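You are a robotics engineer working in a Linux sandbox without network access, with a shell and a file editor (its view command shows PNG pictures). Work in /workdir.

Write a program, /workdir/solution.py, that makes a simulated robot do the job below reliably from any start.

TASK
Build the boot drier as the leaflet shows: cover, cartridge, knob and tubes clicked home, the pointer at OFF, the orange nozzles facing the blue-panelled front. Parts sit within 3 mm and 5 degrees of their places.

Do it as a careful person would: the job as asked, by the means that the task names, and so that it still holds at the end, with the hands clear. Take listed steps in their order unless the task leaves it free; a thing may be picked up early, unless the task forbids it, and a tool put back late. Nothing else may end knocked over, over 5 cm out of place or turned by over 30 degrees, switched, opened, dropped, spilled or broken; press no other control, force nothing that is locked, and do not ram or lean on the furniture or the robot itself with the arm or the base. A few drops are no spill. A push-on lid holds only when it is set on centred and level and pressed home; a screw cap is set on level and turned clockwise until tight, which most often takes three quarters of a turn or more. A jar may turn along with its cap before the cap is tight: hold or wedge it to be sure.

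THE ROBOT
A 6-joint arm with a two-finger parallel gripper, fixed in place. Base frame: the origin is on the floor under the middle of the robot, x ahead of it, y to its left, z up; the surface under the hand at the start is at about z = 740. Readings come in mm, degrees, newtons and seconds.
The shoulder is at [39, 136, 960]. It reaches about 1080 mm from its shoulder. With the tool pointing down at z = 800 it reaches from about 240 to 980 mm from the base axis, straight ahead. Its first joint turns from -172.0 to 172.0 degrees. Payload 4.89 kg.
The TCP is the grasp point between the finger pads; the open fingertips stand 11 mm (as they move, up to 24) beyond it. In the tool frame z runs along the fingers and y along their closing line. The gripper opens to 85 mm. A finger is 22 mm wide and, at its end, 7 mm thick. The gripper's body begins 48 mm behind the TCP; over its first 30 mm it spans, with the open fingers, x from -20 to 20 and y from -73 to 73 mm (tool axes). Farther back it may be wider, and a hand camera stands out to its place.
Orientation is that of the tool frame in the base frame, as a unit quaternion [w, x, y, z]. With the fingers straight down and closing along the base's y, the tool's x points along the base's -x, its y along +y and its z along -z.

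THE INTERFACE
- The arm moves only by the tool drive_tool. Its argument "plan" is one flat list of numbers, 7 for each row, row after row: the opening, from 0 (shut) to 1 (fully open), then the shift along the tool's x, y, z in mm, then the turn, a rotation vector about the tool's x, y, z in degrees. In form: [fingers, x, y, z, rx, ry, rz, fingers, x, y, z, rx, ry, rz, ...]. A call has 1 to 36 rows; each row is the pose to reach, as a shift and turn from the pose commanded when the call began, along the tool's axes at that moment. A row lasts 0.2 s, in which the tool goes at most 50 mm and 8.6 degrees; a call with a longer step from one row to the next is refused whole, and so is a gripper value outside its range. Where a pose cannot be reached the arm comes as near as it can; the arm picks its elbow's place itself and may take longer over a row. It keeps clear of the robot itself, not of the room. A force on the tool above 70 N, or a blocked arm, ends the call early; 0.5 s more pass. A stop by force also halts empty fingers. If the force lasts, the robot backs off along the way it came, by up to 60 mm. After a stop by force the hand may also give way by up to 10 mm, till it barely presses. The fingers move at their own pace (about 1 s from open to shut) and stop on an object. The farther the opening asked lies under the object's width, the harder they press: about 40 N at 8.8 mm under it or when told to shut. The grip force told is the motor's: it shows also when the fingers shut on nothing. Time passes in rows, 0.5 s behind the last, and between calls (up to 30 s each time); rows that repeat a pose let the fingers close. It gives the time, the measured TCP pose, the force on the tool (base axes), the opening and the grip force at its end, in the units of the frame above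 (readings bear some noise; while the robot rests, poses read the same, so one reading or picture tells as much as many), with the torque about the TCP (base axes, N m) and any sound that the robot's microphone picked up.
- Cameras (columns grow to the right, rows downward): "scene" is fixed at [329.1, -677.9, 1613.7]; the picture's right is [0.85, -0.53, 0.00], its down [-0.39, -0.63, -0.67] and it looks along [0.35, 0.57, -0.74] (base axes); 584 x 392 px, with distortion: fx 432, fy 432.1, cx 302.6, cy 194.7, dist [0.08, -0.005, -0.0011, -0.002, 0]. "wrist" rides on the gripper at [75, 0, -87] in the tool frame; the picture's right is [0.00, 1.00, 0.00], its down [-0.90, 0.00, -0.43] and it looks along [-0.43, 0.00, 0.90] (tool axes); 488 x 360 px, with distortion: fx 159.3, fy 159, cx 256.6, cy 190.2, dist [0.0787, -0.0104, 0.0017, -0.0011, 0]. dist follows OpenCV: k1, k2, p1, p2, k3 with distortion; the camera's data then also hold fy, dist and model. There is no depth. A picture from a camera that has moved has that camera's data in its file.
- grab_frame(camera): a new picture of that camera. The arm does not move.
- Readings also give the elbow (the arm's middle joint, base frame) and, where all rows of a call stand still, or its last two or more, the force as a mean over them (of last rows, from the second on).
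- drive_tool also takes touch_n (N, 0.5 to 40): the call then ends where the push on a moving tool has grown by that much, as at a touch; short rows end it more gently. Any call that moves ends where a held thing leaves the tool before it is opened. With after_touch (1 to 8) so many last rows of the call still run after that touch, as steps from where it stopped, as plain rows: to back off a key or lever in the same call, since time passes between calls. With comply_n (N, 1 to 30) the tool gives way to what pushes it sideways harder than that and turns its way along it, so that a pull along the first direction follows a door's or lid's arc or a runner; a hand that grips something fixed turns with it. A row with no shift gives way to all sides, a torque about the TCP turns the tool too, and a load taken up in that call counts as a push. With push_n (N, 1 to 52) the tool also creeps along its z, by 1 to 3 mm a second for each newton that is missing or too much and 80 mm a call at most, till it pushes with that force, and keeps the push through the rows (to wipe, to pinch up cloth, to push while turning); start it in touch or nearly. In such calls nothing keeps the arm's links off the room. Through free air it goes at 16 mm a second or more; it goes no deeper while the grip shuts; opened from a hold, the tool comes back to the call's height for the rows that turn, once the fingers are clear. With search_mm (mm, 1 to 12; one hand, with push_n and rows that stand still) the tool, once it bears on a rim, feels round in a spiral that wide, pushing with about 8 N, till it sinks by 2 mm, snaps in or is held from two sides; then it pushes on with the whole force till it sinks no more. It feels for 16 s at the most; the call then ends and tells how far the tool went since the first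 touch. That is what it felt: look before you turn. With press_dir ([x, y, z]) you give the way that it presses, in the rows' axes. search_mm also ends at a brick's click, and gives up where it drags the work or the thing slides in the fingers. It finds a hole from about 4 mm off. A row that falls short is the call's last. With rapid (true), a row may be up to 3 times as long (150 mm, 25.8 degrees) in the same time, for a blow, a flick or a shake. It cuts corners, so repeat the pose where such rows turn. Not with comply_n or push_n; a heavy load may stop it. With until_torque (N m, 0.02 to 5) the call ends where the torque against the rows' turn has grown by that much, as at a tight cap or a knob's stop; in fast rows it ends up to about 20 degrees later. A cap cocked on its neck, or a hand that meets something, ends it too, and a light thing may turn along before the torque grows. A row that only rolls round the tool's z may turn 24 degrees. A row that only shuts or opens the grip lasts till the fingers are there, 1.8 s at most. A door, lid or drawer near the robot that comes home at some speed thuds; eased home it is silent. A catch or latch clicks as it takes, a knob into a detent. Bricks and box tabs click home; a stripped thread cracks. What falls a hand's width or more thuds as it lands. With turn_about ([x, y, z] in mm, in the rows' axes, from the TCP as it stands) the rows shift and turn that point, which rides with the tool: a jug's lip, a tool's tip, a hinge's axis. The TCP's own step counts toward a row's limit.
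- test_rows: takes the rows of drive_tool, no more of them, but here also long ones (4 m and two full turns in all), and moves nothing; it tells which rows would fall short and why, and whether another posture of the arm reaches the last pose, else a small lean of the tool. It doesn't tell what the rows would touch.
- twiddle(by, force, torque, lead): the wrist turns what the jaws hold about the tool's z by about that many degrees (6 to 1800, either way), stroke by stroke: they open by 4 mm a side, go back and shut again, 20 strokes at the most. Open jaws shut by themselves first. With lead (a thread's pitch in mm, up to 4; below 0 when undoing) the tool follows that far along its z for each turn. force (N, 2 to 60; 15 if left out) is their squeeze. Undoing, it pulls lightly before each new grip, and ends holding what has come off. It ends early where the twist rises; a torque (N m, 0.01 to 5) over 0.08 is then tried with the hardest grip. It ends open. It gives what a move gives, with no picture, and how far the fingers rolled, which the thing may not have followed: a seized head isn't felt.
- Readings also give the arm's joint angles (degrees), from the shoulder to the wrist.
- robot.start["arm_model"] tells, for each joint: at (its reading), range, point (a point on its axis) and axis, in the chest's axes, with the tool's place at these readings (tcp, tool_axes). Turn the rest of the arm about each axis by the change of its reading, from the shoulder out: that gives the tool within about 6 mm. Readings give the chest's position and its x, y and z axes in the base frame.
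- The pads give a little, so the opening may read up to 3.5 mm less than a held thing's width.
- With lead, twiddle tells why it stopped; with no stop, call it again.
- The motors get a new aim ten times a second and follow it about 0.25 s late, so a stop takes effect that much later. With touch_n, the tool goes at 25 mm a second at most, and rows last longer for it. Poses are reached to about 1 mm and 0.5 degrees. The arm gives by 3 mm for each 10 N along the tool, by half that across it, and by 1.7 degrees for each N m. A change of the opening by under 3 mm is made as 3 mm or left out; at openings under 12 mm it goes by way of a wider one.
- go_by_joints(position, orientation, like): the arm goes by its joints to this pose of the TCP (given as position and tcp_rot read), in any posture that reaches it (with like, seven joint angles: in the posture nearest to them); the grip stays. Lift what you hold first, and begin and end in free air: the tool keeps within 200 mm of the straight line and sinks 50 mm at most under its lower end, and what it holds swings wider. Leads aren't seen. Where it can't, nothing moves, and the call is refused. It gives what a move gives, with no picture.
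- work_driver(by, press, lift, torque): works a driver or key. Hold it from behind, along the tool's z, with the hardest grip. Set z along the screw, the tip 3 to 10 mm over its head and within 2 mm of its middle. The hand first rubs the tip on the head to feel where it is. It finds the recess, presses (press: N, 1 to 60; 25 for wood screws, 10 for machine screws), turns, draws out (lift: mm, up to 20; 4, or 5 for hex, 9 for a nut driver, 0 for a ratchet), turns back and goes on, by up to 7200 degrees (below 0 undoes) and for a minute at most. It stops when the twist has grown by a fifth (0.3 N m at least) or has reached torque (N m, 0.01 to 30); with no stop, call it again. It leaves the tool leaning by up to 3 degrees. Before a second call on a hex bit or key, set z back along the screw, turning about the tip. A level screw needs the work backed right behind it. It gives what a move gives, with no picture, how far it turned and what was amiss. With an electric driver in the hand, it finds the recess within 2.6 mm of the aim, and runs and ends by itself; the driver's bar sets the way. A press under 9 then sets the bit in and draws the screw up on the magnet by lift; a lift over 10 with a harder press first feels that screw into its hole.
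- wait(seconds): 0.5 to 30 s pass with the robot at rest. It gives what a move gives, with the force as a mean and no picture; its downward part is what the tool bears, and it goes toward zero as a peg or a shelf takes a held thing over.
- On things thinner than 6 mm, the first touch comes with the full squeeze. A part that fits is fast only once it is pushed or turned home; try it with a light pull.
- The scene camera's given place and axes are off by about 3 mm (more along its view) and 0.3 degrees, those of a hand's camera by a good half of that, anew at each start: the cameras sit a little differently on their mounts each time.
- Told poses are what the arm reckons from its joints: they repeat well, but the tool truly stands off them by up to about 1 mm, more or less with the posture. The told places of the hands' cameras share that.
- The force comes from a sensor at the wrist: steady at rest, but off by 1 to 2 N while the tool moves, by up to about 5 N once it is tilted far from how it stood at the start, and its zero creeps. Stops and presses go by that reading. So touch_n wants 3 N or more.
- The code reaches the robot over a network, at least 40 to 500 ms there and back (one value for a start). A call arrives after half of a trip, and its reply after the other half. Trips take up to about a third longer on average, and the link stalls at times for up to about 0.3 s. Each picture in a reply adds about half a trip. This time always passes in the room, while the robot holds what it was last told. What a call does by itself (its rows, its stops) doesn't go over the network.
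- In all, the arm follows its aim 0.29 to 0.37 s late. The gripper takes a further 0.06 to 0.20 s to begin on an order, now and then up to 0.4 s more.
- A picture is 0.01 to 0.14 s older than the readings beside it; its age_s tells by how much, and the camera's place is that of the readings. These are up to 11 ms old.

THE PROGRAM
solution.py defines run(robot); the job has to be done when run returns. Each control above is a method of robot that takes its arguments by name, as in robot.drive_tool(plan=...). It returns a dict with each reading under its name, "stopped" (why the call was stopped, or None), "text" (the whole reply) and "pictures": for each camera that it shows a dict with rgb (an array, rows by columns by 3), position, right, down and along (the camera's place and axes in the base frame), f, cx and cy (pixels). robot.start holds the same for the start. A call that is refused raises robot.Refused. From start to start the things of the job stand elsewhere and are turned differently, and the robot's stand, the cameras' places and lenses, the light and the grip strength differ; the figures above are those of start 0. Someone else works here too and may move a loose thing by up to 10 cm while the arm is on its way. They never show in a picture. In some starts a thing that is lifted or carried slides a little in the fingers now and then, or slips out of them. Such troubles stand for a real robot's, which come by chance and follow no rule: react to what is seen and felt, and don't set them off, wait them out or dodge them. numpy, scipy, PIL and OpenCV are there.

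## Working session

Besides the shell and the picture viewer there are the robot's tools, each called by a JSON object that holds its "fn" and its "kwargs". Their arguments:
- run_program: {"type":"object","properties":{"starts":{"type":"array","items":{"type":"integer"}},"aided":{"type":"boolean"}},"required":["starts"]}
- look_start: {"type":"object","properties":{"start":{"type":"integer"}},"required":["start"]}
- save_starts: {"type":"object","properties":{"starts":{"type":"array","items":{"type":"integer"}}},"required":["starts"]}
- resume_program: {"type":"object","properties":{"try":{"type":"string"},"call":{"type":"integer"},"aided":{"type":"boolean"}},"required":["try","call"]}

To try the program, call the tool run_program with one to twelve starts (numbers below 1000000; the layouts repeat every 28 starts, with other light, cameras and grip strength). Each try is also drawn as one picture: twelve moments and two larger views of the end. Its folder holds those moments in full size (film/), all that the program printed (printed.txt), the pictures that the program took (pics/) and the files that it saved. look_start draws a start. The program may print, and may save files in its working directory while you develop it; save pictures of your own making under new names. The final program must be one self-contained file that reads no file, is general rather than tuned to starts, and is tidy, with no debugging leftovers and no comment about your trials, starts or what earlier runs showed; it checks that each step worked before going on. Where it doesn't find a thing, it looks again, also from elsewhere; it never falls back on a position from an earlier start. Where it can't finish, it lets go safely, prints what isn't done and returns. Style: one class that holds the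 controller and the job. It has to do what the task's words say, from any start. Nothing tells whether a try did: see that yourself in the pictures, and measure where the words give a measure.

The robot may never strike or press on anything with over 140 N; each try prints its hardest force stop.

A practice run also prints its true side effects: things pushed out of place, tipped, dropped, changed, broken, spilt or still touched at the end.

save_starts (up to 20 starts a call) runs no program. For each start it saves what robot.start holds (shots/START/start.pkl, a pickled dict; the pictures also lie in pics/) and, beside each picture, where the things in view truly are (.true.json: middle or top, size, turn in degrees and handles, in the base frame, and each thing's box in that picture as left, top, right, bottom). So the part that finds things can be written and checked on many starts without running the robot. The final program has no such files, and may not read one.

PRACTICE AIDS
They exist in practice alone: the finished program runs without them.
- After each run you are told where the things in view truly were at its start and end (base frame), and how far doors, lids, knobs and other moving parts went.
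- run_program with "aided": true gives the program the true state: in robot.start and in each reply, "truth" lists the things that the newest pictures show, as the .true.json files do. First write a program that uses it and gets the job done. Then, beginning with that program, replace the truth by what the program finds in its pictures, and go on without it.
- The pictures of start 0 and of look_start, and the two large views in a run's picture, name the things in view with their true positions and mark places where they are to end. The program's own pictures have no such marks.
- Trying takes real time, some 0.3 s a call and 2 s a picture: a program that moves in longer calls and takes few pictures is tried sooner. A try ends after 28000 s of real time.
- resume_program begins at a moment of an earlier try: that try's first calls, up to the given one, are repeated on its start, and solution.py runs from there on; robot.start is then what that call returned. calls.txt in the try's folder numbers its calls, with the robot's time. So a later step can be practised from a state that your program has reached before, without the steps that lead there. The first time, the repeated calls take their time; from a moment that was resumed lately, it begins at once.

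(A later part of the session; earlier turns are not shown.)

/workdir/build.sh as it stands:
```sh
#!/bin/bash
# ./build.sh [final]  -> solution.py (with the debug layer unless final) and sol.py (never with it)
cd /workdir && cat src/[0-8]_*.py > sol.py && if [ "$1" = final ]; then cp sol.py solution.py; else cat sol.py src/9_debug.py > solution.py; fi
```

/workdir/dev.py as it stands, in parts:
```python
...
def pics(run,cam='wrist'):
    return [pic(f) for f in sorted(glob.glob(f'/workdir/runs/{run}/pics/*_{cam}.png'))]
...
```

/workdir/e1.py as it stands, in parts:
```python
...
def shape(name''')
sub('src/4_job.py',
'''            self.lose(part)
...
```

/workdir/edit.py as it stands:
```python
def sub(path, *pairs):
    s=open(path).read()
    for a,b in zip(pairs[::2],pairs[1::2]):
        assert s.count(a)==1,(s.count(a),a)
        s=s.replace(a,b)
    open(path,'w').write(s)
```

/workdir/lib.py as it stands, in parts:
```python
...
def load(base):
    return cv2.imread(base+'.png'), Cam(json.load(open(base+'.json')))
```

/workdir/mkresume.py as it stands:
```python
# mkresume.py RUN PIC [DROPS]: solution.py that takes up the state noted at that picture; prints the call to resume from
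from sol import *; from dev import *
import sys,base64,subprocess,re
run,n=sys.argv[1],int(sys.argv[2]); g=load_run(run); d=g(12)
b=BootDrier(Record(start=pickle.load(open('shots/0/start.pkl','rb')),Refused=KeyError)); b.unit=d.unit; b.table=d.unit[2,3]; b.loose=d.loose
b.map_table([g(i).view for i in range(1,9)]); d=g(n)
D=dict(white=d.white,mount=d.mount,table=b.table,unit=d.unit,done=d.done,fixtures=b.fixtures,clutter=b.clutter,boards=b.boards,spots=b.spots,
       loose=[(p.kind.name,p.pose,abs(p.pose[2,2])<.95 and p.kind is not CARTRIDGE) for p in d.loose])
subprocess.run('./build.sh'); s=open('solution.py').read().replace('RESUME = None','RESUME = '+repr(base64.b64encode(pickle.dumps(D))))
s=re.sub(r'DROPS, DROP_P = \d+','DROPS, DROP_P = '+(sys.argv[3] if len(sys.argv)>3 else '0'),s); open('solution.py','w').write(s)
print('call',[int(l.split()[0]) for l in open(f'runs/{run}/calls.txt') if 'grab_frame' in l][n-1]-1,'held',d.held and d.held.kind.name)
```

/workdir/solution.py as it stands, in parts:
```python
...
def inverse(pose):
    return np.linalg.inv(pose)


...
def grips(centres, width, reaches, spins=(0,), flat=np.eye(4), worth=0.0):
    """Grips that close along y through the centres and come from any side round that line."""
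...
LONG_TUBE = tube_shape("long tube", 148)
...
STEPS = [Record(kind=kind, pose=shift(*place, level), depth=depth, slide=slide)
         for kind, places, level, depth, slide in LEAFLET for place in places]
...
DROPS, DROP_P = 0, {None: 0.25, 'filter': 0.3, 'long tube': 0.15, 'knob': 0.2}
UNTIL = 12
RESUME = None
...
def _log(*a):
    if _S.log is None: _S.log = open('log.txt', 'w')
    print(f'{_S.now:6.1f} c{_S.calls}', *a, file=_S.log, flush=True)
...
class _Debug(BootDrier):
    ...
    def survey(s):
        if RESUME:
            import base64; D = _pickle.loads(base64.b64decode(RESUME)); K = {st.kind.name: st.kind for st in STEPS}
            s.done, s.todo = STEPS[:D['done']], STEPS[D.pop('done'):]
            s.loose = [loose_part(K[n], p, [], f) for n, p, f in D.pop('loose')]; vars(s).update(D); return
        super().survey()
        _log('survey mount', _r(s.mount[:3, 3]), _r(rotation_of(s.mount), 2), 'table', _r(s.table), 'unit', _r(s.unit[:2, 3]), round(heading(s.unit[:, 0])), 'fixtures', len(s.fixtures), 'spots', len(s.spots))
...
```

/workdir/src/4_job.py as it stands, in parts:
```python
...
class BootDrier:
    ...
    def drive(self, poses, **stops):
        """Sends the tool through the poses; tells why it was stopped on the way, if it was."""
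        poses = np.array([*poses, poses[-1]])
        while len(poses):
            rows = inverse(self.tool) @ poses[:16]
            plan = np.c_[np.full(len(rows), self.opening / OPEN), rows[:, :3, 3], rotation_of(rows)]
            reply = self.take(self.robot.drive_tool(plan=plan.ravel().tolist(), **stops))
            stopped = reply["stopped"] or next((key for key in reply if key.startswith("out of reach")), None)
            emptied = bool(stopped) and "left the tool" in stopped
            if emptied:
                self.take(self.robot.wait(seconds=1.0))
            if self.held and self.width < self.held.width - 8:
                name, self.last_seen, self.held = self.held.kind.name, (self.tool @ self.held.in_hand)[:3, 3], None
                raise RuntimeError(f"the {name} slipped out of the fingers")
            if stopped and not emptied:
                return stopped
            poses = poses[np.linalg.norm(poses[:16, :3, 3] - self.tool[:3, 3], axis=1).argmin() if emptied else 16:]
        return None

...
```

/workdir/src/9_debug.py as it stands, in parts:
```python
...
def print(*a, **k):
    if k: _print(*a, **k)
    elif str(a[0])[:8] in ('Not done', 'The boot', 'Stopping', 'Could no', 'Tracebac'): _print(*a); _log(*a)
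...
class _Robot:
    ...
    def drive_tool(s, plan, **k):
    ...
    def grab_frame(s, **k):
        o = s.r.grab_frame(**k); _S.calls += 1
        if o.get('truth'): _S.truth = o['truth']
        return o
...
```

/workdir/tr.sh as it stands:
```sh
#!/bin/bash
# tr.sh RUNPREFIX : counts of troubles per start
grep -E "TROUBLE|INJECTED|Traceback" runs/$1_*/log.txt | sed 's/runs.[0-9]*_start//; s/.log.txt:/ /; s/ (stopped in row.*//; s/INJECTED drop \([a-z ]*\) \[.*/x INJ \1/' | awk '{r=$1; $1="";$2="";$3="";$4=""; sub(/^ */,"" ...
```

```bash
cd /workdir; ./tr.sh 034; awk '/STEP 4/{f=1} /STEP 5/{f=0} f' runs/034_start110/log.txt | cut -c1-190 | head -48
```

```text
110: 1x cover slipped out of fingers; 1x cartridge slipped out of fingers; 1x nozzle slipped out of fingers; 
 679.5 c235 STEP 4 long tube 0
 679.5 c235 plan long tube tcp [-0.0, -0.0, 131.5] w38 lean 0 effort 0 joints [-6.0, 23.0, 103.0, -0.0, -0.0, 83.0] direct 1.6s
 693.4 c239   inspect p54 long tube [0.79, 0.42, 0.79, 0.55, 0.54, 0.56, 0.69] moved [0.1, -0.2, -0.0] err [0.9, 1.8, 0.3] yaw 94.7 tilt 0.1/0
 702.1 c242   closed 37.3
 715.2 c247   held p55 [0.77, 0.76, 0.77, 0.76] w 37.3 change [0.5, 0.1, -0.7] [-0.2, 0.1, 0.0] err [0.7, 0.8, 1.2] yaw 94.7 tilt 0.4/0
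 715.2 c247   unit p55 [0.74] moved [-0.1, 0.8, 0.0] 0.2 err [1.0, 1.1, 0.6] yaw 0.1 tilt 0.0/0
 721.3 c249   lower aside 0.5 above 26.3 tilt 0.2 twist 0.0 lean 0 -> aside 0.7 above 1.8 tilt 0.2 twist 0.0 lean 0 [-1.0, 0.9, 0.8]
 723.6 c250    heard snap
 725.0 c251   push (28,) ['comply_n'] aside 0.2 above 0.0 tilt 0.2 twist 0.0 lean 0 [1.3, -1.7, 2.4] w 37.3
 729.3 c254   unit p56 [0.74] moved [0.3, 0.1, -0.2] -0.21 err [1.3, 1.2, 0.4] yaw -0.1 tilt 0.0/0
 729.3 c254   seat p56 [0.7] aside 0.3 above -0.0 tilt 0.2 twist 0.0 CLICKED err [0.9, 2.0, 0.4] yaw 123.9 tilt 0.2/0
```

```bash
cd /workdir; python3 mkresume.py 034_start110 55; python3 - <<'E'
s=open('solution.py').read()
a="vars(s).update(D); return"
assert a in s
s=s.replace(a,"vars(s).update(D); s.opening = 0; s.held = Record(kind=LONG_TUBE, pose=np.eye(4), views=[], fallen=False, vague=False, in_hand=inverse(LONG_TUBE.grips[0].pose), width=37.3, target=STEPS[4], tries=0); _log('W', s.width); return").replace('UNTIL = 12','UNTIL = 5')
open('solution.py','w').write(s)
E
```

```text
call 246 held long tube
```

{"fn": "resume_program", "kwargs": {"try": "033_start110", "call": 149, "aided": true}}

```text
start 110: the program ran to its end; ended at 455 s after 12 calls; force stops 0; side effects: none; picture: runs/035_start110/film.png
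truly, at the start (base frame, mm): blower unit middle [557.0, -208.0, 783.0], turned 7.0 degrees; orange boot nozzle middle [560.0, 68.0, 788.0], turned -88.0 degrees; orange boot nozzle middle [601.0, -558.0, 788.0], turned -82.0 degrees; yellow glove cap middle [786.0, 143.0, 767.0], turned 118.0 degrees; yellow glove cap middle [347.0, -245.0, 767.0], turned 180.0 degrees; air filter middle [597.0, -447.0, 758.0], turned 35.0 degrees; long tube middle [652.0, 71.0, 822.0], turned -88.0 degrees; long tube middle [692.0, -546.0, 822.0], turned -82.0 degrees; short tube middle [655.0, -3.0, 792.0], turned -88.0 degrees; short tube middle [682.0, -472.0, 792.0], turned -82.0 degrees; blue filter cover middle [439.0, 28.0, 762.0], turned -88.0 degrees; green scent cartridge middle [528.0, -494.0, 771.0], turned -82.0 degrees; timer knob middle [451.0, -495.0, 758.0], turned 50.0 degrees; cover board middle [539.0, 31.0, 752.0], turned -88.0 degrees; blue side brush middle [550.0, 171.0, 773.0], turned -90.0 degrees; side brush board middle [550.0, 215.0, 755.0], turned -90.0 degrees
truly, at the end (base frame, mm): blower unit middle [557.0, -208.0, 783.0], turned 7.0 degrees; orange boot nozzle middle [560.0, 68.0, 788.0], turned -88.0 degrees; orange boot nozzle middle [601.0, -558.0, 788.0], turned -82.0 degrees; yellow glove cap middle [786.0, 143.0, 767.0], turned 118.0 degrees; yellow glove cap middle [347.0, -245.0, 767.0], turned 180.0 degrees; air filter middle [552.0, -164.0, 817.0], turned 7.0 degrees; long tube middle [447.0, -170.0, 880.0], turned -127.0 degrees; long tube middle [692.0, -546.0, 822.0], turned -82.0 degrees; short tube middle [655.0, -3.0, 792.0], turned -88.0 degrees; short tube middle [682.0, -472.0, 792.0], turned -82.0 degrees; blue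 filter cover middle [552.0, -164.0, 820.0], turned -173.0 degrees; green scent cartridge middle [527.0, -258.0, 829.0], turned -61.0 degrees; timer knob middle [599.0, -249.0, 816.0], turned 7.0 degrees; cover board middle [539.0, 31.0, 752.0], turned -88.0 degrees; blue side brush middle [550.0, 171.0, 773.0], turned -90.0 degrees; leaflet middle [843.0, -240.0, 873.0], turned -90.0 degrees
```

```bash
cd /workdir; cut -c1-200 runs/035_start110/log.txt | head -40
```

```text
 430.4 c0 W 30.7
 430.4 c0 STEP 4 long tube 0
 437.3 c3   held p1 [0.35, 0.36, 0.32, 0.52] w 30.7 change [2.9, 1.8, 25.5] [0.1, 0.1, 0.0] err [-1.6, 3.0, 5.1] yaw 104.0 tilt 0.3/0
 437.3 c3   unit p1 [0.7] moved [0.0, 1.1, 0.1] -0.08 err [1.1, 1.4, 0.7] yaw -0.1 tilt 0.0/0
 445.7 c7   lower aside 0.9 above 24.6 tilt 0.1 twist 0.0 lean 0 -> aside 1.0 above 5.9 tilt 0.1 twist 0.0 lean 0 [0.7, 0.0, 1.8]
 447.9 c8    heard snap
 449.4 c9   push (28,) ['comply_n'] aside 1.6 above 3.9 tilt 0.3 twist 0.0 lean 0 [1.3, -1.6, 3.2] w 30.7
 454.1 c12   unit p2 [0.76] moved [0.1, -0.9, 0.0] -0.05 err [1.2, 0.5, 0.7] yaw -0.2 tilt 0.0/0
 454.1 c12   seat p2 [0.7] aside 0.2 above 0.0 tilt 0.3 twist 0.0 CLICKED err [0.7, 1.5, 0.7] yaw 134.7 tilt 0.2/0
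 454.1 c12 STEP 5 long tube 0
 454.1 c12 END 5
```

```bash
cd /workdir; python3 - <<'E'
from edit import sub
sub('src/4_job.py','self.width < self.held.width - 8:','self.width < self.held.width - 10:')
E
./build.sh final; awk 'length > 120' solution.py; grep -c DEBUG solution.py; cp solution.py tmp/sol_036.py
```

```text
0
```

{"fn": "run_program", "kwargs": {"starts": [112,113,114,115,116,117,118,119,120,121,122,123], "aided": false}}

```text
start 112: the program ran to its end; ended at 704 s after 281 calls; force stops 0; side effects: none; picture: runs/036_start112/film.png
truly, at the start (base frame, mm): blower unit middle [553.0, -160.0, 783.0], turned 178.0 degrees; orange boot nozzle middle [646.0, 159.0, 788.0], turned -80.0 degrees; orange boot nozzle middle [737.0, -482.0, 788.0], turned -91.0 degrees; yellow glove cap middle [807.0, -101.0, 767.0], turned -11.0 degrees; yellow glove cap middle [459.0, -324.0, 767.0], turned -93.0 degrees; air filter middle [758.0, -397.0, 759.0], turned 55.0 degrees; long tube middle [737.0, 175.0, 822.0], turned -80.0 degrees; long tube middle [829.0, -484.0, 822.0], turned -91.0 degrees; short tube middle [750.0, 103.0, 792.0], turned -80.0 degrees; short tube middle [831.0, -410.0, 792.0], turned -91.0 degrees; blue filter cover middle [539.0, 106.0, 762.0], turned -53.0 degrees; green scent cartridge middle [663.0, -412.0, 763.0], turned -136.0 degrees; timer knob middle [606.0, -405.0, 758.0], turned -91.0 degrees; handle board middle [610.0, -630.0, 813.0], turned 0.0 degrees; filter board middle [715.0, -445.0, 752.0], turned -91.0 degrees; long green panel middle [610.0, -670.0, 769.0], turned 0.0 degrees
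truly, at the end (base frame, mm): blower unit middle [552.0, -161.0, 783.0], turned 177.0 degrees; orange boot nozzle middle [446.0, -190.0, 976.0], turned 177.0 degrees; orange boot nozzle middle [656.0, -200.0, 976.0], turned 177.0 degrees; yellow glove cap middle [666.0, -116.0, 904.0], turned -173.0 degrees; yellow glove cap middle [443.0, -106.0, 904.0], turned 176.0 degrees; air filter middle [550.0, -206.0, 817.0], turned -3.0 degrees; long tube middle [445.0, -208.0, 880.0], turned -136.0 degrees; long tube middle [655.0, -217.0, 880.0], turned -75.0 degrees; short tube middle [666.0, -116.0, 850.0], turned -82.0 degrees; short tube middle [443.0, -106.0, 850.0], turned -171.0 degrees; blue filter cover middle [550.0, -206.0, 820.0], turned -3.0 degrees; green scent cartridge middle [590.0, -117.0, 829.0], turned -142.0 degrees; timer knob middle [518.0, -114.0, 816.0], turned 180.0 degrees
The boot drier is built.

start 113: the program ran to its end; ended at 840 s after 326 calls; force stops 0; side effects: none; picture: runs/036_start113/film.png
truly, at the start (base frame, mm): blower unit middle [516.0, -500.0, 783.0], turned -134.0 degrees; orange boot nozzle middle [741.0, -326.0, 788.0], turned -135.0 degrees; orange boot nozzle middle [349.0, -758.0, 788.0], turned -135.0 degrees; yellow glove cap middle [377.0, -364.0, 767.0], turned -41.0 degrees; yellow glove cap middle [196.0, -462.0, 767.0], turned 72.0 degrees; air filter middle [296.0, -812.0, 751.0], turned 111.0 degrees; long tube middle [806.0, -391.0, 822.0], turned -135.0 degrees; long tube middle [414.0, -823.0, 822.0], turned -135.0 degrees; short tube middle [753.0, -443.0, 792.0], turned -135.0 degrees; short tube middle [467.0, -771.0, 792.0], turned -135.0 degrees; blue filter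 cover middle [628.0, -265.0, 762.0], turned -135.0 degrees; green scent cartridge middle [354.0, -676.0, 763.0], turned 33.0 degrees; timer knob middle [308.0, -612.0, 758.0], turned -135.0 degrees; blue side brush middle [793.0, -197.0, 773.0], turned -135.0 degrees; blue side brush middle [855.0, -135.0, 773.0], turned -135.0 degrees; side brush board middle [824.0, -166.0, 755.0], turned -135.0 degrees
truly, at the end (base frame, mm): blower unit middle [516.0, -500.0, 783.0], turned -134.0 degrees; orange boot nozzle middle [614.0, -448.0, 976.0], turned -135.0 degrees; orange boot nozzle middle [466.0, -599.0, 976.0], turned -134.0 degrees; yellow glove cap middle [557.0, -384.0, 904.0], turned -115.0 degrees; yellow glove cap middle [401.0, -545.0, 904.0], turned -150.0 degrees; air filter middle [547.0, -531.0, 817.0], turned 46.0 degrees; long tube middle [626.0, -460.0, 880.0], turned -152.0 degrees; long tube middle [479.0, -611.0, 880.0], turned -134.0 degrees; short tube middle [558.0, -384.0, 850.0], turned 60.0 degrees; short tube middle [401.0, -544.0, 850.0], turned -127.0 degrees; blue filter cover middle [547.0, -531.0, 820.0], turned -134.0 degrees; green scent cartridge middle [508.0, -442.0, 830.0], turned 65.0 degrees; timer knob middle [458.0, -494.0, 816.0], turned -134.0 degrees
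nozzle: the nozzle is not where it seemed to be
The boot drier is built.

start 114: the program ran to its end; ended at 1778 s after 644 calls; force stops 0; side effects: none; picture: runs/036_start114/film.png
truly, at the start (base frame, mm): blower unit middle [496.0, -286.0, 783.0], turned -162.0 degrees; orange boot nozzle middle [591.0, 21.0, 788.0], turned -86.0 degrees; orange boot nozzle middle [630.0, -632.0, 788.0], turned -98.0 degrees; yellow glove cap middle [580.0, -45.0, 775.0], turned 37.0 degrees; yellow glove cap middle [549.0, -618.0, 775.0], turned -87.0 degrees; air filter middle [329.0, -525.0, 751.0], turned 91.0 degrees; long tube middle [683.0, 28.0, 822.0], turned -86.0 degrees; long tube middle [721.0, -645.0, 822.0], turned -98.0 degrees; short tube middle [688.0, -46.0, 792.0], turned -86.0 degrees; short tube middle [732.0, -572.0, 792.0], turned -98.0 degrees; blue filter cover middle [471.0, -25.0, 762.0], turned -86.0 degrees; green scent cartridge middle [579.0, -549.0, 771.0], turned -98.0 degrees; timer knob middle [510.0, -539.0, 758.0], turned -98.0 degrees; cover board middle [571.0, -17.0, 752.0], turned -86.0 degrees
truly, at the end (base frame, mm): blower unit middle [496.0, -286.0, 783.0], turned -162.0 degrees; orange boot nozzle middle [606.0, -287.0, 976.0], turned -161.0 degrees; orange boot nozzle middle [405.0, -351.0, 976.0], turned -162.0 degrees; yellow glove cap middle [587.0, -204.0, 904.0], turned -25.0 degrees; yellow glove cap middle [373.0, -272.0, 904.0], turned -160.0 degrees; air filter middle [509.0, -328.0, 817.0], turned -162.0 degrees; long tube middle [611.0, -304.0, 880.0], turned -115.0 degrees; long tube middle [411.0, -367.0, 880.0], turned -102.0 degrees; short tube middle [587.0, -204.0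, 850.0], turned -97.0 degrees; short tube middle [374.0, -272.0, 850.0], turned -138.0 degrees; blue filter cover middle [509.0, -329.0, 820.0], turned -162.0 degrees; green scent cartridge middle [516.0, -232.0, 829.0], turned -78.0 degrees; timer knob middle [448.0, -254.0, 816.0], turned -162.0 degrees
filter: the filter slipped out of the fingers
cap: the cap slipped out of the fingers
cap: there was no room to take the cap
cap: there was no room to take the cap
cap: there was no room to take the cap
cap: there was no room to take the cap
cap: there was no room to take the cap
cap: there was no room to take the cap
cap: there was no room to take the cap
The boot drier is built.

start 115: the program ran to its end; ended at 1043 s after 419 calls; force stops 1, the hardest at 70 N; side effects: none; picture: runs/036_start115/film.png
truly, at the start (base frame, mm): blower unit middle [644.0, -303.0, 783.0], turned -90.0 degrees; orange boot nozzle middle [696.0, 19.0, 788.0], turned -85.0 degrees; orange boot nozzle middle [733.0, -589.0, 788.0], turned -90.0 degrees; yellow glove cap middle [484.0, -325.0, 767.0], turned -166.0 degrees; yellow glove cap middle [791.0, -316.0, 767.0], turned -43.0 degrees; air filter middle [428.0, -494.0, 751.0], turned -134.0 degrees; long tube middle [788.0, 26.0, 822.0], turned -85.0 degrees; long tube middle [825.0, -589.0, 822.0], turned -90.0 degrees; short tube middle [794.0, -47.0, 792.0], turned -85.0 degrees; short tube middle [825.0, -515.0, 792.0], turned -90.0 degrees; blue filter cover middle [592.0, -44.0, 762.0], turned 160.0 degrees; green scent cartridge middle [662.0, -530.0, 763.0], turned 79.0 degrees; timer knob middle [600.0, -515.0, 758.0], turned -90.0 degrees
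truly, at the end (base frame, mm): blower unit middle [644.0, -303.0, 783.0], turned -90.0 degrees; orange boot nozzle middle [679.0, -199.0, 976.0], turned -90.0 degrees; orange boot nozzle middle [678.0, -409.0, 976.0], turned -90.0 degrees; yellow glove cap middle [595.0, -191.0, 904.0], turned 113.0 degrees; yellow glove cap middle [592.0, -415.0, 904.0], turned 153.0 degrees; air filter middle [689.0, -304.0, 817.0], turned -91.0 degrees; long tube middle [696.0, -198.0, 880.0], turned -103.0 degrees; long tube middle [695.0, -408.0, 880.0], turned -93.0 degrees; short tube middle [594.0, -191.0, 850.0], turned -100.0 degrees; short tube middle [593.0, -415.0, 850.0], turned -94.0 degrees; blue filter cover middle [689.0, -303.0, 820.0], turned 90.0 degrees; green scent cartridge middle [599.0, -267.0, 829.0], turned -41.0 degrees; timer knob middle [598.0, -339.0, 816.0], turned -91.0 degrees
cartridge: the fingers did not close on the cartridge
cartridge: no cartridge is to be seen
cartridge: no cartridge is to be seen
cartridge: no cartridge is to be seen
The boot drier is built.

start 116: the program ran to its end; ended at 1841 s after 657 calls; force stops 0; side effects: none; picture: runs/036_start116/film.png
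truly, at the start (base frame, mm): blower unit middle [538.0, -197.0, 783.0], turned 177.0 degrees; orange boot nozzle middle [590.0, 103.0, 788.0], turned -81.0 degrees; orange boot nozzle middle [522.0, -436.0, 788.0], turned -83.0 degrees; yellow glove cap middle [909.0, 60.0, 767.0], turned -114.0 degrees; yellow glove cap middle [781.0, -534.0, 767.0], turned -21.0 degrees; air filter middle [562.0, -546.0, 751.0], turned 17.0 degrees; long tube middle [681.0, 117.0, 822.0], turned -81.0 degrees; long tube middle [614.0, -425.0, 822.0], turned -83.0 degrees; short tube middle [693.0, 44.0, 792.0], turned -81.0 degrees; short tube middle [605.0, -352.0, 792.0], turned -83.0 degrees; blue filter cover middle [487.0, 43.0, 762.0], turned -148.0 degrees; green scent cartridge middle [451.0, -370.0, 771.0], turned -83.0 degrees; timer knob middle [382.0, -378.0, 758.0], turned -83.0 degrees; filter board middle [495.0, -402.0, 752.0], turned -83.0 degrees; handle board middle [510.0, -680.0, 813.0], turned 0.0 degrees
truly, at the end (base frame, mm): blower unit middle [537.0, -197.0, 783.0], turned 177.0 degrees; orange boot nozzle middle [430.0, -226.0, 976.0], turned 178.0 degrees; orange boot nozzle middle [641.0, -237.0, 976.0], turned 176.0 degrees; yellow glove cap middle [652.0, -152.0, 904.0], turned 131.0 degrees; yellow glove cap middle [428.0, -141.0, 904.0], turned -120.0 degrees; air filter middle [535.0, -241.0, 817.0], turned -3.0 degrees; long tube middle [430.0, -243.0, 880.0], turned -127.0 degrees; long tube middle [640.0, -254.0, 880.0], turned -69.0 degrees; short tube middle [652.0, -152.0, 850.0], turned -84.0 degrees; short tube middle [428.0, -140.0, 850.0], turned 90.0 degrees; blue filter cover middle [535.0, -241.0, 820.0], turned 177.0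 degrees; green scent cartridge middle [576.0, -153.0, 829.0], turned -56.0 degrees; timer knob middle [504.0, -149.0, 816.0], turned 177.0 degrees
knob: the knob slipped out of the fingers
cap: the cap slipped out of the fingers
cap: the cap slipped out of the fingers
cap: the cap is not where it seemed to be
cap: the cap is not where it seemed to be
cap: the cap is not where it seemed to be
cap: no cap is to be seen
cap: the cap is not where it seemed to be
The boot drier is built.

start 117: the program ran to its end; ended at 1289 s after 465 calls; force stops 0; side effects: none; picture: runs/036_start117/film.png
truly, at the start (base frame, mm): blower unit middle [532.0, -165.0, 783.0], turned 177.0 degrees; orange boot nozzle middle [564.0, 73.0, 788.0], turned -90.0 degrees; orange boot nozzle middle [604.0, -432.0, 788.0], turned -93.0 degrees; yellow glove cap middle [752.0, 42.0, 767.0], turned 36.0 degrees; yellow glove cap middle [351.0, -502.0, 767.0], turned 15.0 degrees; air filter middle [526.0, -475.0, 757.0], turned 90.0 degrees; long tube middle [657.0, 73.0, 822.0], turned -90.0 degrees; long tube middle [696.0, -436.0, 822.0], turned -93.0 degrees; short tube middle [657.0, -1.0, 792.0], turned -90.0 degrees; short tube middle [699.0, -362.0, 792.0], turned -93.0 degrees; blue filter cover middle [442.0, 34.0, 762.0], turned -90.0 degrees; green scent cartridge middle [544.0, -355.0, 771.0], turned -93.0 degrees; timer knob middle [474.0, -352.0, 758.0], turned -93.0 degrees; filter board middle [583.0, -394.0, 752.0], turned -93.0 degrees; handle board middle [510.0, -680.0, 813.0], turned 0.0 degrees
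truly, at the end (base frame, mm): blower unit middle [532.0, -166.0, 783.0], turned 177.0 degrees; orange boot nozzle middle [426.0, -194.0, 976.0], turned 175.0 degrees; orange boot nozzle middle [634.0, -206.0, 976.0], turned 177.0 degrees; yellow glove cap middle [646.0, -122.0, 904.0], turned -34.0 degrees; yellow glove cap middle [423.0, -109.0, 904.0], turned 163.0 degrees; air filter middle [529.0, -210.0, 817.0], turned 177.0 degrees; long tube middle [424.0, -211.0, 880.0], turned -125.0 degrees; long tube middle [634.0, -223.0, 880.0], turned -88.0 degrees; short tube middle [646.0, -122.0, 850.0], turned -76.0 degrees; short tube middle [423.0, -109.0, 850.0], turned 144.0 degrees; blue filter cover middle [529.0, -210.0, 820.0], turned -3.0 degrees; green scent cartridge middle [570.0, -122.0, 829.0], turned -65.0 degrees; timer knob middle [498.0, -118.0, 816.0], turned 178.0 degrees; cover board middle [542.0, 35.0, 752.0], turned -89.0 degrees
cover: a move was cut short (stopped in row 4: the force on the tool changed by as much as was asked; the commanded pose now lies on the row's line, as far along as the tool got)
cover: a move was cut short (stopped in row 3: the force on the tool changed by as much as was asked; the commanded pose now lies on the row's line, as far along as the tool got)
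The boot drier is built.

start 118: the program ran to its end; ended at 756 s after 280 calls; force stops 0; side effects: none; picture: runs/036_start118/film.png
truly, at the start (base frame, mm): blower unit middle [580.0, -242.0, 783.0], turned -180.0 degrees; orange boot nozzle middle [709.0, 65.0, 788.0], turned -91.0 degrees; orange boot nozzle middle [653.0, -482.0, 788.0], turned -94.0 degrees; yellow glove cap middle [756.0, -89.0, 767.0], turned -170.0 degrees; yellow glove cap middle [728.0, -579.0, 767.0], turned 90.0 degrees; air filter middle [550.0, -587.0, 751.0], turned 30.0 degrees; long tube middle [802.0, 63.0, 822.0], turned -91.0 degrees; long tube middle [745.0, -488.0, 822.0], turned -94.0 degrees; short tube middle [800.0, -11.0, 792.0], turned -91.0 degrees; short tube middle [750.0, -414.0, 792.0], turned -94.0 degrees; blue filter cover middle [586.0, 32.0, 762.0], turned -91.0 degrees; green scent cartridge middle [595.0, -404.0, 771.0], turned -94.0 degrees; timer knob middle [527.0, -381.0, 758.0], turned 172.0 degrees; filter board middle [633.0, -444.0, 752.0], turned -94.0 degrees
truly, at the end (base frame, mm): blower unit middle [579.0, -243.0, 783.0], turned 180.0 degrees; orange boot nozzle middle [474.0, -276.0, 976.0], turned 179.0 degrees; orange boot nozzle middle [683.0, -277.0, 976.0], turned -180.0 degrees; yellow glove cap middle [691.0, -193.0, 904.0], turned 120.0 degrees; yellow glove cap middle [467.0, -192.0, 904.0], turned 167.0 degrees; air filter middle [579.0, -287.0, 817.0], turned -1.0 degrees; long tube middle [473.0, -293.0, 880.0], turned -142.0 degrees; long tube middle [683.0, -295.0, 880.0], turned -79.0 degrees; short tube middle [691.0, -193.0, 850.0], turned -108.0 degrees; short tube middle [467.0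, -191.0, 850.0], turned -122.0 degrees; blue filter cover middle [578.0, -287.0, 820.0], turned 180.0 degrees; green scent cartridge middle [615.0, -197.0, 829.0], turned -79.0 degrees; timer knob middle [543.0, -197.0, 816.0], turned 179.0 degrees
The boot drier is built.

start 119: the program ran to its end; ended at 774 s after 303 calls; force stops 0; side effects: none; picture: runs/036_start119/film.png
truly, at the start (base frame, mm): blower unit middle [664.0, -165.0, 783.0], turned 174.0 degrees; orange boot nozzle middle [714.0, 73.0, 788.0], turned -87.0 degrees; orange boot nozzle middle [658.0, -440.0, 788.0], turned -91.0 degrees; yellow glove cap middle [893.0, 70.0, 767.0], turned -166.0 degrees; yellow glove cap middle [707.0, -543.0, 767.0], turned 49.0 degrees; air filter middle [495.0, -458.0, 759.0], turned 64.0 degrees; long tube middle [806.0, 78.0, 822.0], turned -87.0 degrees; long tube middle [750.0, -442.0, 822.0], turned -91.0 degrees; short tube middle [810.0, 4.0, 792.0], turned -87.0 degrees; short tube middle [752.0, -368.0, 792.0], turned -91.0 degrees; blue filter cover middle [593.0, 30.0, 762.0], turned -87.0 degrees; green scent cartridge middle [614.0, -368.0, 763.0], turned 49.0 degrees; timer knob middle [527.0, -363.0, 758.0], turned -91.0 degrees; blue side brush middle [650.0, 221.0, 773.0], turned -90.0 degrees; cover board middle [693.0, 35.0, 752.0], turned -87.0 degrees; blue side brush middle [650.0, 309.0, 773.0], turned -90.0 degrees
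truly, at the end (base frame, mm): blower unit middle [664.0, -165.0, 783.0], turned 174.0 degrees; orange boot nozzle middle [555.0, -189.0, 976.0], turned 175.0 degrees; orange boot nozzle middle [765.0, -210.0, 976.0], turned 175.0 degrees; yellow glove cap middle [780.0, -126.0, 904.0], turned -175.0 degrees; yellow glove cap middle [557.0, -104.0, 904.0], turned 146.0 degrees; air filter middle [659.0, -209.0, 817.0], turned 174.0 degrees; long tube middle [554.0, -206.0, 880.0], turned -126.0 degrees; long tube middle [763.0, -227.0, 880.0], turned -76.0 degrees; short tube middle [780.0, -126.0, 850.0], turned -100.0 degrees; short tube middle [557.0, -104.0, 850.0], turned -72.0 degrees; blue filter cover middle [660.0, -209.0, 820.0], turned 174.0 degrees; green scent cartridge middle [704.0, -123.0, 829.0], turned -173.0 degrees; timer knob middle [632.0, -116.0, 816.0], turned 175.0 degrees
The boot drier is built.

start 120: the program ran to its end; ended at 696 s after 279 calls; force stops 0; side effects: none; picture: runs/036_start120/film.png
truly, at the start (base frame, mm): blower unit middle [437.0, -210.0, 783.0], turned -4.0 degrees; orange boot nozzle middle [582.0, 172.0, 788.0], turned -86.0 degrees; orange boot nozzle middle [683.0, -439.0, 788.0], turned -90.0 degrees; yellow glove cap middle [638.0, -198.0, 767.0], turned 67.0 degrees; yellow glove cap middle [665.0, -118.0, 767.0], turned 41.0 degrees; air filter middle [405.0, -381.0, 751.0], turned -93.0 degrees; long tube middle [674.0, 178.0, 822.0], turned -86.0 degrees; long tube middle [775.0, -439.0, 822.0], turned -90.0 degrees; short tube middle [679.0, 104.0, 792.0], turned -86.0 degrees; short tube middle [775.0, -365.0, 792.0], turned -90.0 degrees; blue filter cover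 middle [458.0, 114.0, 762.0], turned -83.0 degrees; green scent cartridge middle [620.0, -365.0, 771.0], turned -90.0 degrees; timer knob middle [550.0, -365.0, 758.0], turned -90.0 degrees; blue side brush middle [600.0, 271.0, 773.0], turned -90.0 degrees; cover board middle [561.0, 134.0, 752.0], turned -86.0 degrees; blue side brush middle [600.0, 359.0, 773.0], turned -90.0 degrees
truly, at the end (base frame, mm): blower unit middle [437.0, -210.0, 783.0], turned -4.0 degrees; orange boot nozzle middle [335.0, -169.0, 976.0], turned -4.0 degrees; orange boot nozzle middle [544.0, -183.0, 976.0], turned -4.0 degrees; yellow glove cap middle [322.0, -254.0, 904.0], turned 29.0 degrees; yellow glove cap middle [545.0, -268.0, 904.0], turned 113.0 degrees; air filter middle [439.0, -166.0, 817.0], turned -4.0 degrees; long tube middle [335.0, -152.0, 880.0], turned -149.0 degrees; long tube middle [545.0, -166.0, 880.0], turned -76.0 degrees; short tube middle [545.0, -268.0, 850.0], turned -132.0 degrees; short tube middle [322.0, -253.0, 850.0], turned -118.0 degrees; blue filter cover middle [440.0, -166.0, 820.0], turned 176.0 degrees; green scent cartridge middle [398.0, -253.0, 829.0], turned -93.0 degrees; timer knob middle [470.0, -258.0, 816.0], turned -5.0 degrees
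The boot drier is built.

start 121: the program ran to its end; ended at 756 s after 300 calls; force stops 0; side effects: none; picture: runs/036_start121/film.png
truly, at the start (base frame, mm): blower unit middle [575.0, -318.0, 783.0], turned -175.0 degrees; orange boot nozzle middle [610.0, -77.0, 788.0], turned -92.0 degrees; orange boot nozzle middle [636.0, -633.0, 788.0], turned -92.0 degrees; yellow glove cap middle [796.0, -58.0, 767.0], turned -108.0 degrees; yellow glove cap middle [409.0, -647.0, 767.0], turned -64.0 degrees; air filter middle [347.0, -418.0, 751.0], turned -119.0 degrees; long tube middle [703.0, -80.0, 822.0], turned -92.0 degrees; long tube middle [728.0, -636.0, 822.0], turned -92.0 degrees; short tube middle [700.0, -154.0, 792.0], turned -92.0 degrees; short tube middle [731.0, -562.0, 792.0], turned -92.0 degrees; blue filter cover middle [506.0, -121.0, 762.0], turned 116.0 degrees; green scent cartridge middle [566.0, -542.0, 763.0], turned 49.0 degrees; timer knob middle [506.0, -555.0, 758.0], turned -92.0 degrees
truly, at the end (base frame, mm): blower unit middle [575.0, -318.0, 783.0], turned -175.0 degrees; orange boot nozzle middle [474.0, -362.0, 976.0], turned -175.0 degrees; orange boot nozzle middle [683.0, -343.0, 976.0], turned -174.0 degrees; yellow glove cap middle [682.0, -257.0, 904.0], turned -175.0 degrees; yellow glove cap middle [458.0, -278.0, 904.0], turned 55.0 degrees; air filter middle [579.0, -363.0, 817.0], turned -175.0 degrees; long tube middle [685.0, -359.0, 880.0], turned -113.0 degrees; long tube middle [475.0, -379.0, 880.0], turned -100.0 degrees; short tube middle [682.0, -257.0, 850.0], turned -72.0 degrees; short tube middle [459.0, -278.0, 850.0], turned -97.0 degrees; blue filter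 cover middle [579.0, -362.0, 820.0], turned -174.0 degrees; green scent cartridge middle [607.0, -269.0, 829.0], turned 113.0 degrees; timer knob middle [535.0, -276.0, 816.0], turned -174.0 degrees
The boot drier is built.

start 122: the program ran to its end; ended at 906 s after 367 calls; force stops 0; side effects: none; picture: runs/036_start122/film.png
truly, at the start (base frame, mm): blower unit middle [460.0, -235.0, 783.0], turned -1.0 degrees; orange boot nozzle middle [622.0, 80.0, 788.0], turned -91.0 degrees; orange boot nozzle middle [640.0, -583.0, 788.0], turned -86.0 degrees; yellow glove cap middle [904.0, 26.0, 767.0], turned 154.0 degrees; yellow glove cap middle [724.0, -239.0, 767.0], turned 78.0 degrees; air filter middle [299.0, -555.0, 751.0], turned 128.0 degrees; long tube middle [714.0, 79.0, 822.0], turned -91.0 degrees; long tube middle [732.0, -577.0, 822.0], turned -86.0 degrees; short tube middle [713.0, 5.0, 792.0], turned -91.0 degrees; short tube middle [727.0, -503.0, 792.0], turned -86.0 degrees; blue filter cover middle [499.0, 45.0, 762.0], turned -91.0 degrees; green scent cartridge middle [573.0, -514.0, 771.0], turned -86.0 degrees; timer knob middle [517.0, -497.0, 758.0], turned 87.0 degrees
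truly, at the end (base frame, mm): blower unit middle [458.0, -235.0, 783.0], turned -2.0 degrees; orange boot nozzle middle [355.0, -198.0, 976.0], turned -1.0 degrees; orange boot nozzle middle [564.0, -203.0, 976.0], turned -4.0 degrees; yellow glove cap middle [569.0, -288.0, 904.0], turned -94.0 degrees; yellow glove cap middle [345.0, -282.0, 904.0], turned 2.0 degrees; air filter middle [460.0, -190.0, 817.0], turned 179.0 degrees; long tube middle [355.0, -181.0, 880.0], turned -147.0 degrees; long tube middle [565.0, -186.0, 880.0], turned -67.0 degrees; short tube middle [569.0, -288.0, 850.0], turned -119.0 degrees; short tube middle [345.0, -282.0, 850.0], turned -121.0 degrees; blue filter cover middle [460.0, -190.0, 820.0], turned 178.0 degrees; green scent cartridge middle [421.0, -279.0, 829.0], turned -48.0 degrees; timer knob middle [493.0, -281.0, 816.0], turned -3.0 degrees
cartridge: the cartridge slipped out of the fingers
The boot drier is built.

start 123: the program ran to its end; ended at 974 s after 365 calls; force stops 1, the hardest at 70 N; side effects: none; picture: runs/036_start123/film.png
truly, at the start (base frame, mm): blower unit middle [500.0, -247.0, 783.0], turned 92.0 degrees; orange boot nozzle middle [605.0, 62.0, 788.0], turned -92.0 degrees; orange boot nozzle middle [641.0, -554.0, 788.0], turned -89.0 degrees; yellow glove cap middle [658.0, -280.0, 767.0], turned -51.0 degrees; yellow glove cap middle [857.0, -592.0, 767.0], turned -115.0 degrees; air filter middle [292.0, -391.0, 751.0], turned -120.0 degrees; long tube middle [697.0, 59.0, 822.0], turned -92.0 degrees; long tube middle [733.0, -552.0, 822.0], turned -89.0 degrees; short tube middle [695.0, -15.0, 792.0], turned -92.0 degrees; short tube middle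 [731.0, -478.0, 792.0], turned -89.0 degrees; blue filter cover middle [482.0, 28.0, 762.0], turned -92.0 degrees; green scent cartridge middle [583.0, -464.0, 763.0], turned -95.0 degrees; timer knob middle [506.0, -483.0, 758.0], turned -89.0 degrees
truly, at the end (base frame, mm): blower unit middle [500.0, -247.0, 783.0], turned 92.0 degrees; orange boot nozzle middle [463.0, -143.0, 976.0], turned 89.0 degrees; orange boot nozzle middle [468.0, -352.0, 976.0], turned 91.0 degrees; yellow glove cap middle [553.0, -357.0, 904.0], turned -63.0 degrees; yellow glove cap middle [547.0, -133.0, 904.0], turned 120.0 degrees; air filter middle [456.0, -248.0, 817.0], turned -88.0 degrees; long tube middle [446.0, -143.0, 880.0], turned -129.0 degrees; long tube middle [451.0, -353.0, 880.0], turned -116.0 degrees; short tube middle [547.0, -133.0, 850.0], turned -105.0 degrees; short tube middle [553.0, -357.0, 850.0], turned -96.0 degrees; blue filter cover middle [455.0, -248.0, 820.0], turned -88.0 degrees; green scent cartridge middle [546.0, -281.0, 829.0], turned 31.0 degrees; timer knob middle [544.0, -209.0, 816.0], turned 92.0 degrees
cap: the cap slipped out of the fingers
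The boot drier is built.
```

```bash
cd /workdir
python3 - <<'E'
import glob,pickle,collections
C=collections.Counter()
for d in sorted(glob.glob('runs/0[23]*_*')):
    try: P=pickle.load(open(d+'/pics.pkl','rb'))
    except Exception: continue
    L=open(d+'/log.txt').read()
    z=[t['centre'][2] for p in P if p['done']>=3 and p['truth'] for t in p['truth'] if t['name']=='green scent cartridge']
    if z: C[(round(z[-1],1), any('CLICKED' in l for l in L.split('STEP 2 ')[-1].split('STEP 3')[0].split('\n')))]+=1
print(sorted(C.items()))
E
awk '{printf "%s@%s %s; ", $1,$2,substr($4,1,1)}' runs/036_start113/calls.txt | tr ';' '\n' | sed -n 62,115p | tr '\n' ' '; ls runs/036_start113/film
```

```text
[((829.0, True), 50)]
 62@168.2 d  63@169.4 d  64@171.7 d  65@173.9 d  66@174.1 g  67@182.1 d  68@184.3 d  69@189.9 d  70@190.1 g  71@192.9 d  72@195.6 d  73@197.6 d  74@199.4 d  75@202.1 d  76@206.1 d  77@207.5 d  78@216.8 d  79@217.0 g  80@219.1 d  81@220.9 d  82@222.7 d  83@224.8 d  84@225.0 g  85@228.6 d  86@231.2 d  87@234.2 d  88@234.4 g  89@236.9 d  90@239.5 d  91@241.5 d  92@243.4 d  93@246.6 d  94@250.2 d  95@258.9 d  96@259.1 g  97@261.2 d  98@262.9 d  99@270.9 d  100@272.1 d  101@274.1 d  102@275.3 d  103@277.6 d  104@279.6 d  105@279.8 g  106@283.7 d  107@286.5 d  108@293.7 d  109@293.9 g  110@297.1 d  111@299.9 d  112@301.8 d  113@303.6 d  114@306.0 d  115@308.1 d 00_0s.png
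01_22s.png
02_88s.png
03_114s.png
04_146s.png
05_193s.png
06_259s.png
07_338s.png
08_423s.png
09_530s.png
10_709s.png
11_840s.png
```

```bash
cd /workdir; cat > t61.py <<'E'
import cv2,glob,sys,numpy as np
run=sys.argv[1]; F=sorted(glob.glob(f'runs/{run}/pics/*_wrist.png')); T=[0]+[l.split()[1] for l in open(f'runs/{run}/calls.txt') if 'grab_frame' in l]
out=[]
for i in map(int,sys.argv[2:]):
    I=cv2.resize(cv2.imread(F[i])[:260,64:424],(300,217),interpolation=cv2.INTER_AREA); cv2.putText(I,f'{i} {T[i]}',(3,14),0,.45,(0,0,255),1); out.append(I)
while len(out)%4: out.append(out[0]*0)
cv2.imwrite('tmp/a.png',np.vstack([np.hstack(out[i:i+4]) for i in range(0,len(out),4)]))
E
for r in 114 116; do grep -c grab runs/036_start$r/calls.txt; done; python3 t61.py 036_start114 $(seq 80 7 160 | head -12)
```

```text
132
157Traceback (most recent call last):
  File "/workdir/t61.py", line 5, in <module>
    I=cv2.resize(cv2.imread(F[i])[:260,64:424],(300,217),interpolation=cv2.INTER_AREA); cv2.putText(I,f'{i} {T[i]}',(3,14),0,.45,(0,0,255),1); out.append(I)
                            ~^^^
IndexError: list index out of range
```

View /workdir/tmp/a.png

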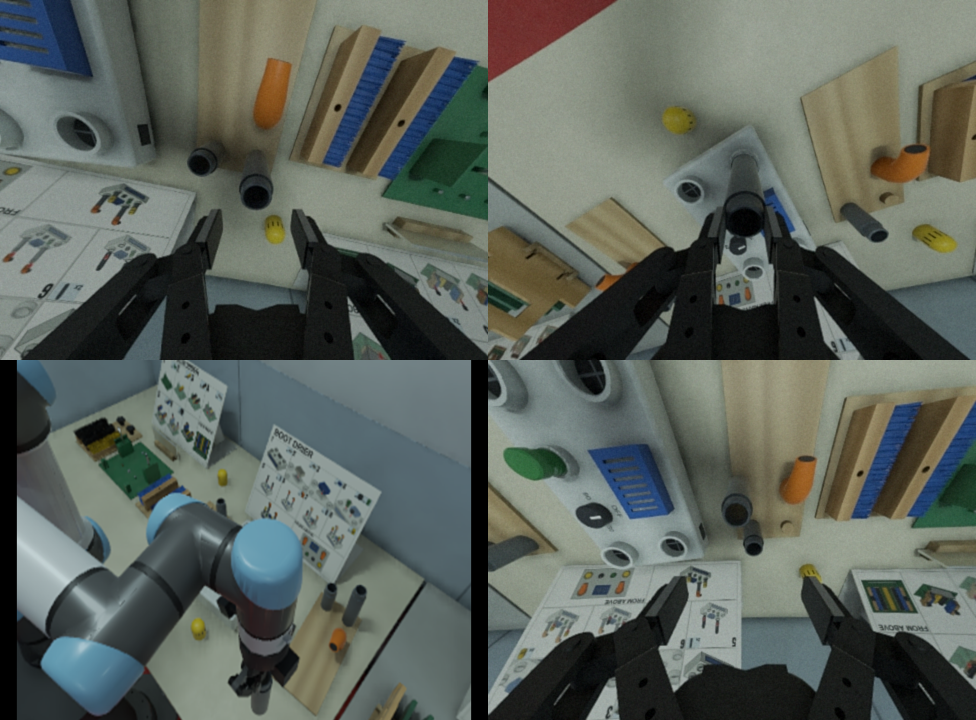

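```bash
cd /workdir; python3 t61.py 036_start114 $(seq 62 7 125) 123 126
```

```text
(no output)
```

View /workdir/tmp/a.png

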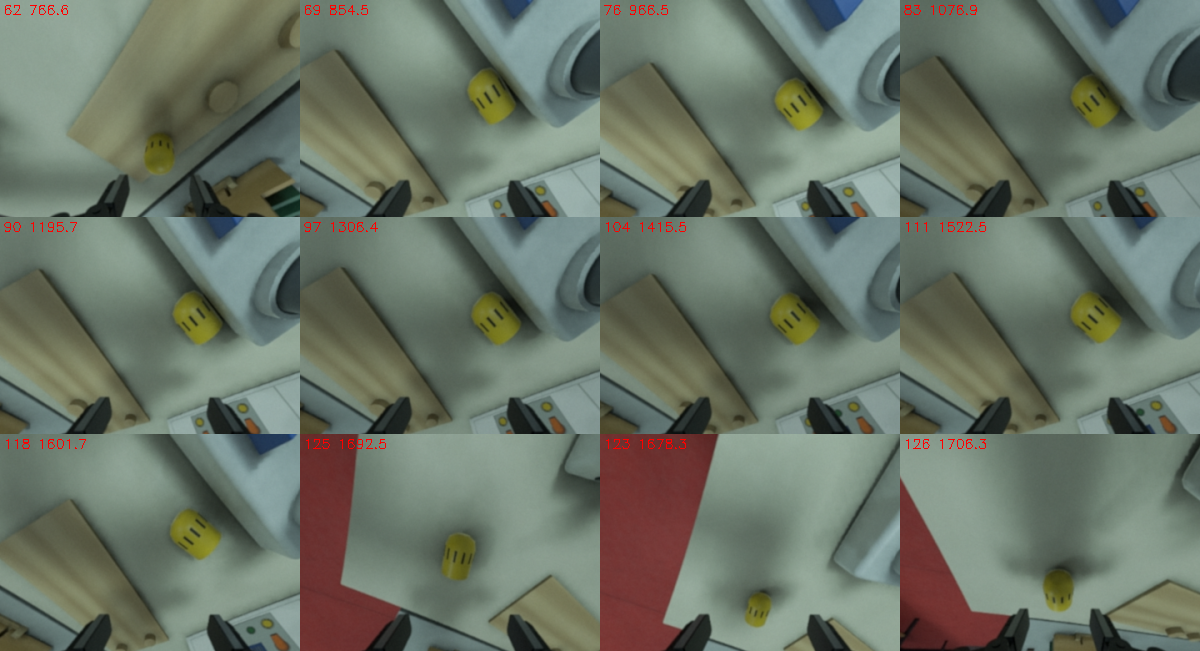

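```bash
cd /workdir; python3 - <<'E'
L=[l.split() for l in open('runs/036_start114/calls.txt')]; n=0; prev=0; out=[]
for l in L:
    t=float(l[1])
    if 'grab' in l[3]: n+=1
    if 69<=n<=78 or 111<=n<=113: out.append(f"\np{n}(c{l[0]})" if 'grab' in l[3] else f"{t-prev:.1f}")
    prev=t
print(' '.join(out))
E
grep -h -A1 "DRAG from" runs/0[23]*_*/log.txt | grep DRAG | wc -l; ls runs/036_start114/film; grep -H -E "DRAG" runs/0{27,28,29,30,31,34}_*/log.txt | cut -c6-110 | head -20
```

```text
p69(c352) 16.5 3.9 1.8 8.0 3.5 3.9 2.4 2.1 3.3 3.9 1.2 6.5 
p70(c365) 1.7 1.7 3.2 
p71(c369) 1.7 
p72(c371) 6.1 1.8 8.9 
p73(c375) 1.5 
p74(c377) 2.8 2.2 8.5 
p75(c381) 2.7 2.2 9.4 
p76(c385) 16.1 3.9 1.9 6.4 3.4 3.9 2.4 2.1 3.4 3.8 1.2 6.5 
p77(c398) 1.7 1.7 3.2 
p78(c402) 1.7 
p111(c552) 16.9 1.4 8.1 3.6 3.9 2.4 2.1 3.1 1.9 4.8 
p112(c563) 1.8 1.6 3.3 
p113(c567) 1.7
67
00_0s.png
01_45s.png
02_111s.png
03_212s.png
04_297s.png
05_413s.png
06_574s.png
07_807s.png
08_1062s.png
09_1323s.png
10_1549s.png
11_1778s.png
027_start42/log.txt: 781.8 c297   DRAG from [671.0, -198.0, 759.0]
027_start42/log.txt: 827.9 c303   DRAG end [682.0, -214.0, 857.0]
027_start42/log.txt: 886.7 c324   DRAG from [686.0, -203.0, 759.0]
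027_start42/log.txt: 934.5 c331   DRAG end [686.0, -244.0, 840.0]
027_start43/log.txt: 737.0 c293   DRAG from [703.0, 48.0, 760.0]
027_start43/log.txt: 785.7 c300   DRAG end [727.0, 100.0, 848.0]
027_start43/log.txt: 854.4 c324   DRAG from [742.0, 80.0, 760.0]
027_start43/log.txt: 903.0 c332   DRAG end [785.0, 109.0, 848.0]
027_start43/log.txt: 974.5 c357   DRAG from [793.0, 111.0, 760.0]
027_start43/log.txt:1022.0 c364   DRAG end [844.0, 109.0, 847.0]
027_start44/log.txt: 254.6 c101   DRAG from [491.0, -328.0, 754.0]
027_start44/log.txt: 293.7 c108   DRAG end [468.0, -385.0, 826.0]
027_start46/log.txt: 628.2 c253   DRAG from [658.0, -419.0, 764.0]
027_start46/log.txt: 679.0 c261   DRAG end [710.0, -376.0, 834.0]
027_start46/log.txt: 747.1 c284   DRAG from [666.0, -417.0, 760.0]
027_start46/log.txt: 799.0 c292   DRAG end [719.0, -378.0, 819.0]
027_start46/log.txt: 865.6 c315   DRAG from [680.0, -418.0, 758.0]
027_start46/log.txt: 911.7 c322   DRAG end [719.0, -366.0, 813.0]
027_start47/log.txt: 622.0 c255   DRAG from [859.0, 72.0, 760.0]
027_start47/log.txt: 666.2 c262   DRAG end [818.0, 21.0, 846.0]
```

```bash
cd /workdir
cat > solution.py <<'E'
import numpy as np
from scipy.spatial.transform import Rotation as R
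def run(robot):
    def cap():
        t = robot.grab_frame(camera="wrist")["truth"]
        return [np.round(x["centre"], 1).tolist() for x in t if "cap" in x["name"] and x["centre"][2] < 800]
    r = robot.start
    M = R.from_quat(np.roll(r["tcp_rot"], -1)).as_matrix(); print(M.round(2).tolist(), r["position"], cap())
    d = M.T @ [0.309, -0.951, 0]
    for k in range(6):
        rows = [[0] * 7] * (3 if k == 0 else 0) + [[0, *(d * s), 0, 0, 0] for s in (3, 6, 9, 9)]
        r = robot.drive_tool(plan=np.ravel(rows).tolist(), push_n=10, press_dir=(-M[2]).tolist())
        print(9 * k + 9, r["position"], r["wrist_force"], cap())
E
```

```text
(no output)
```

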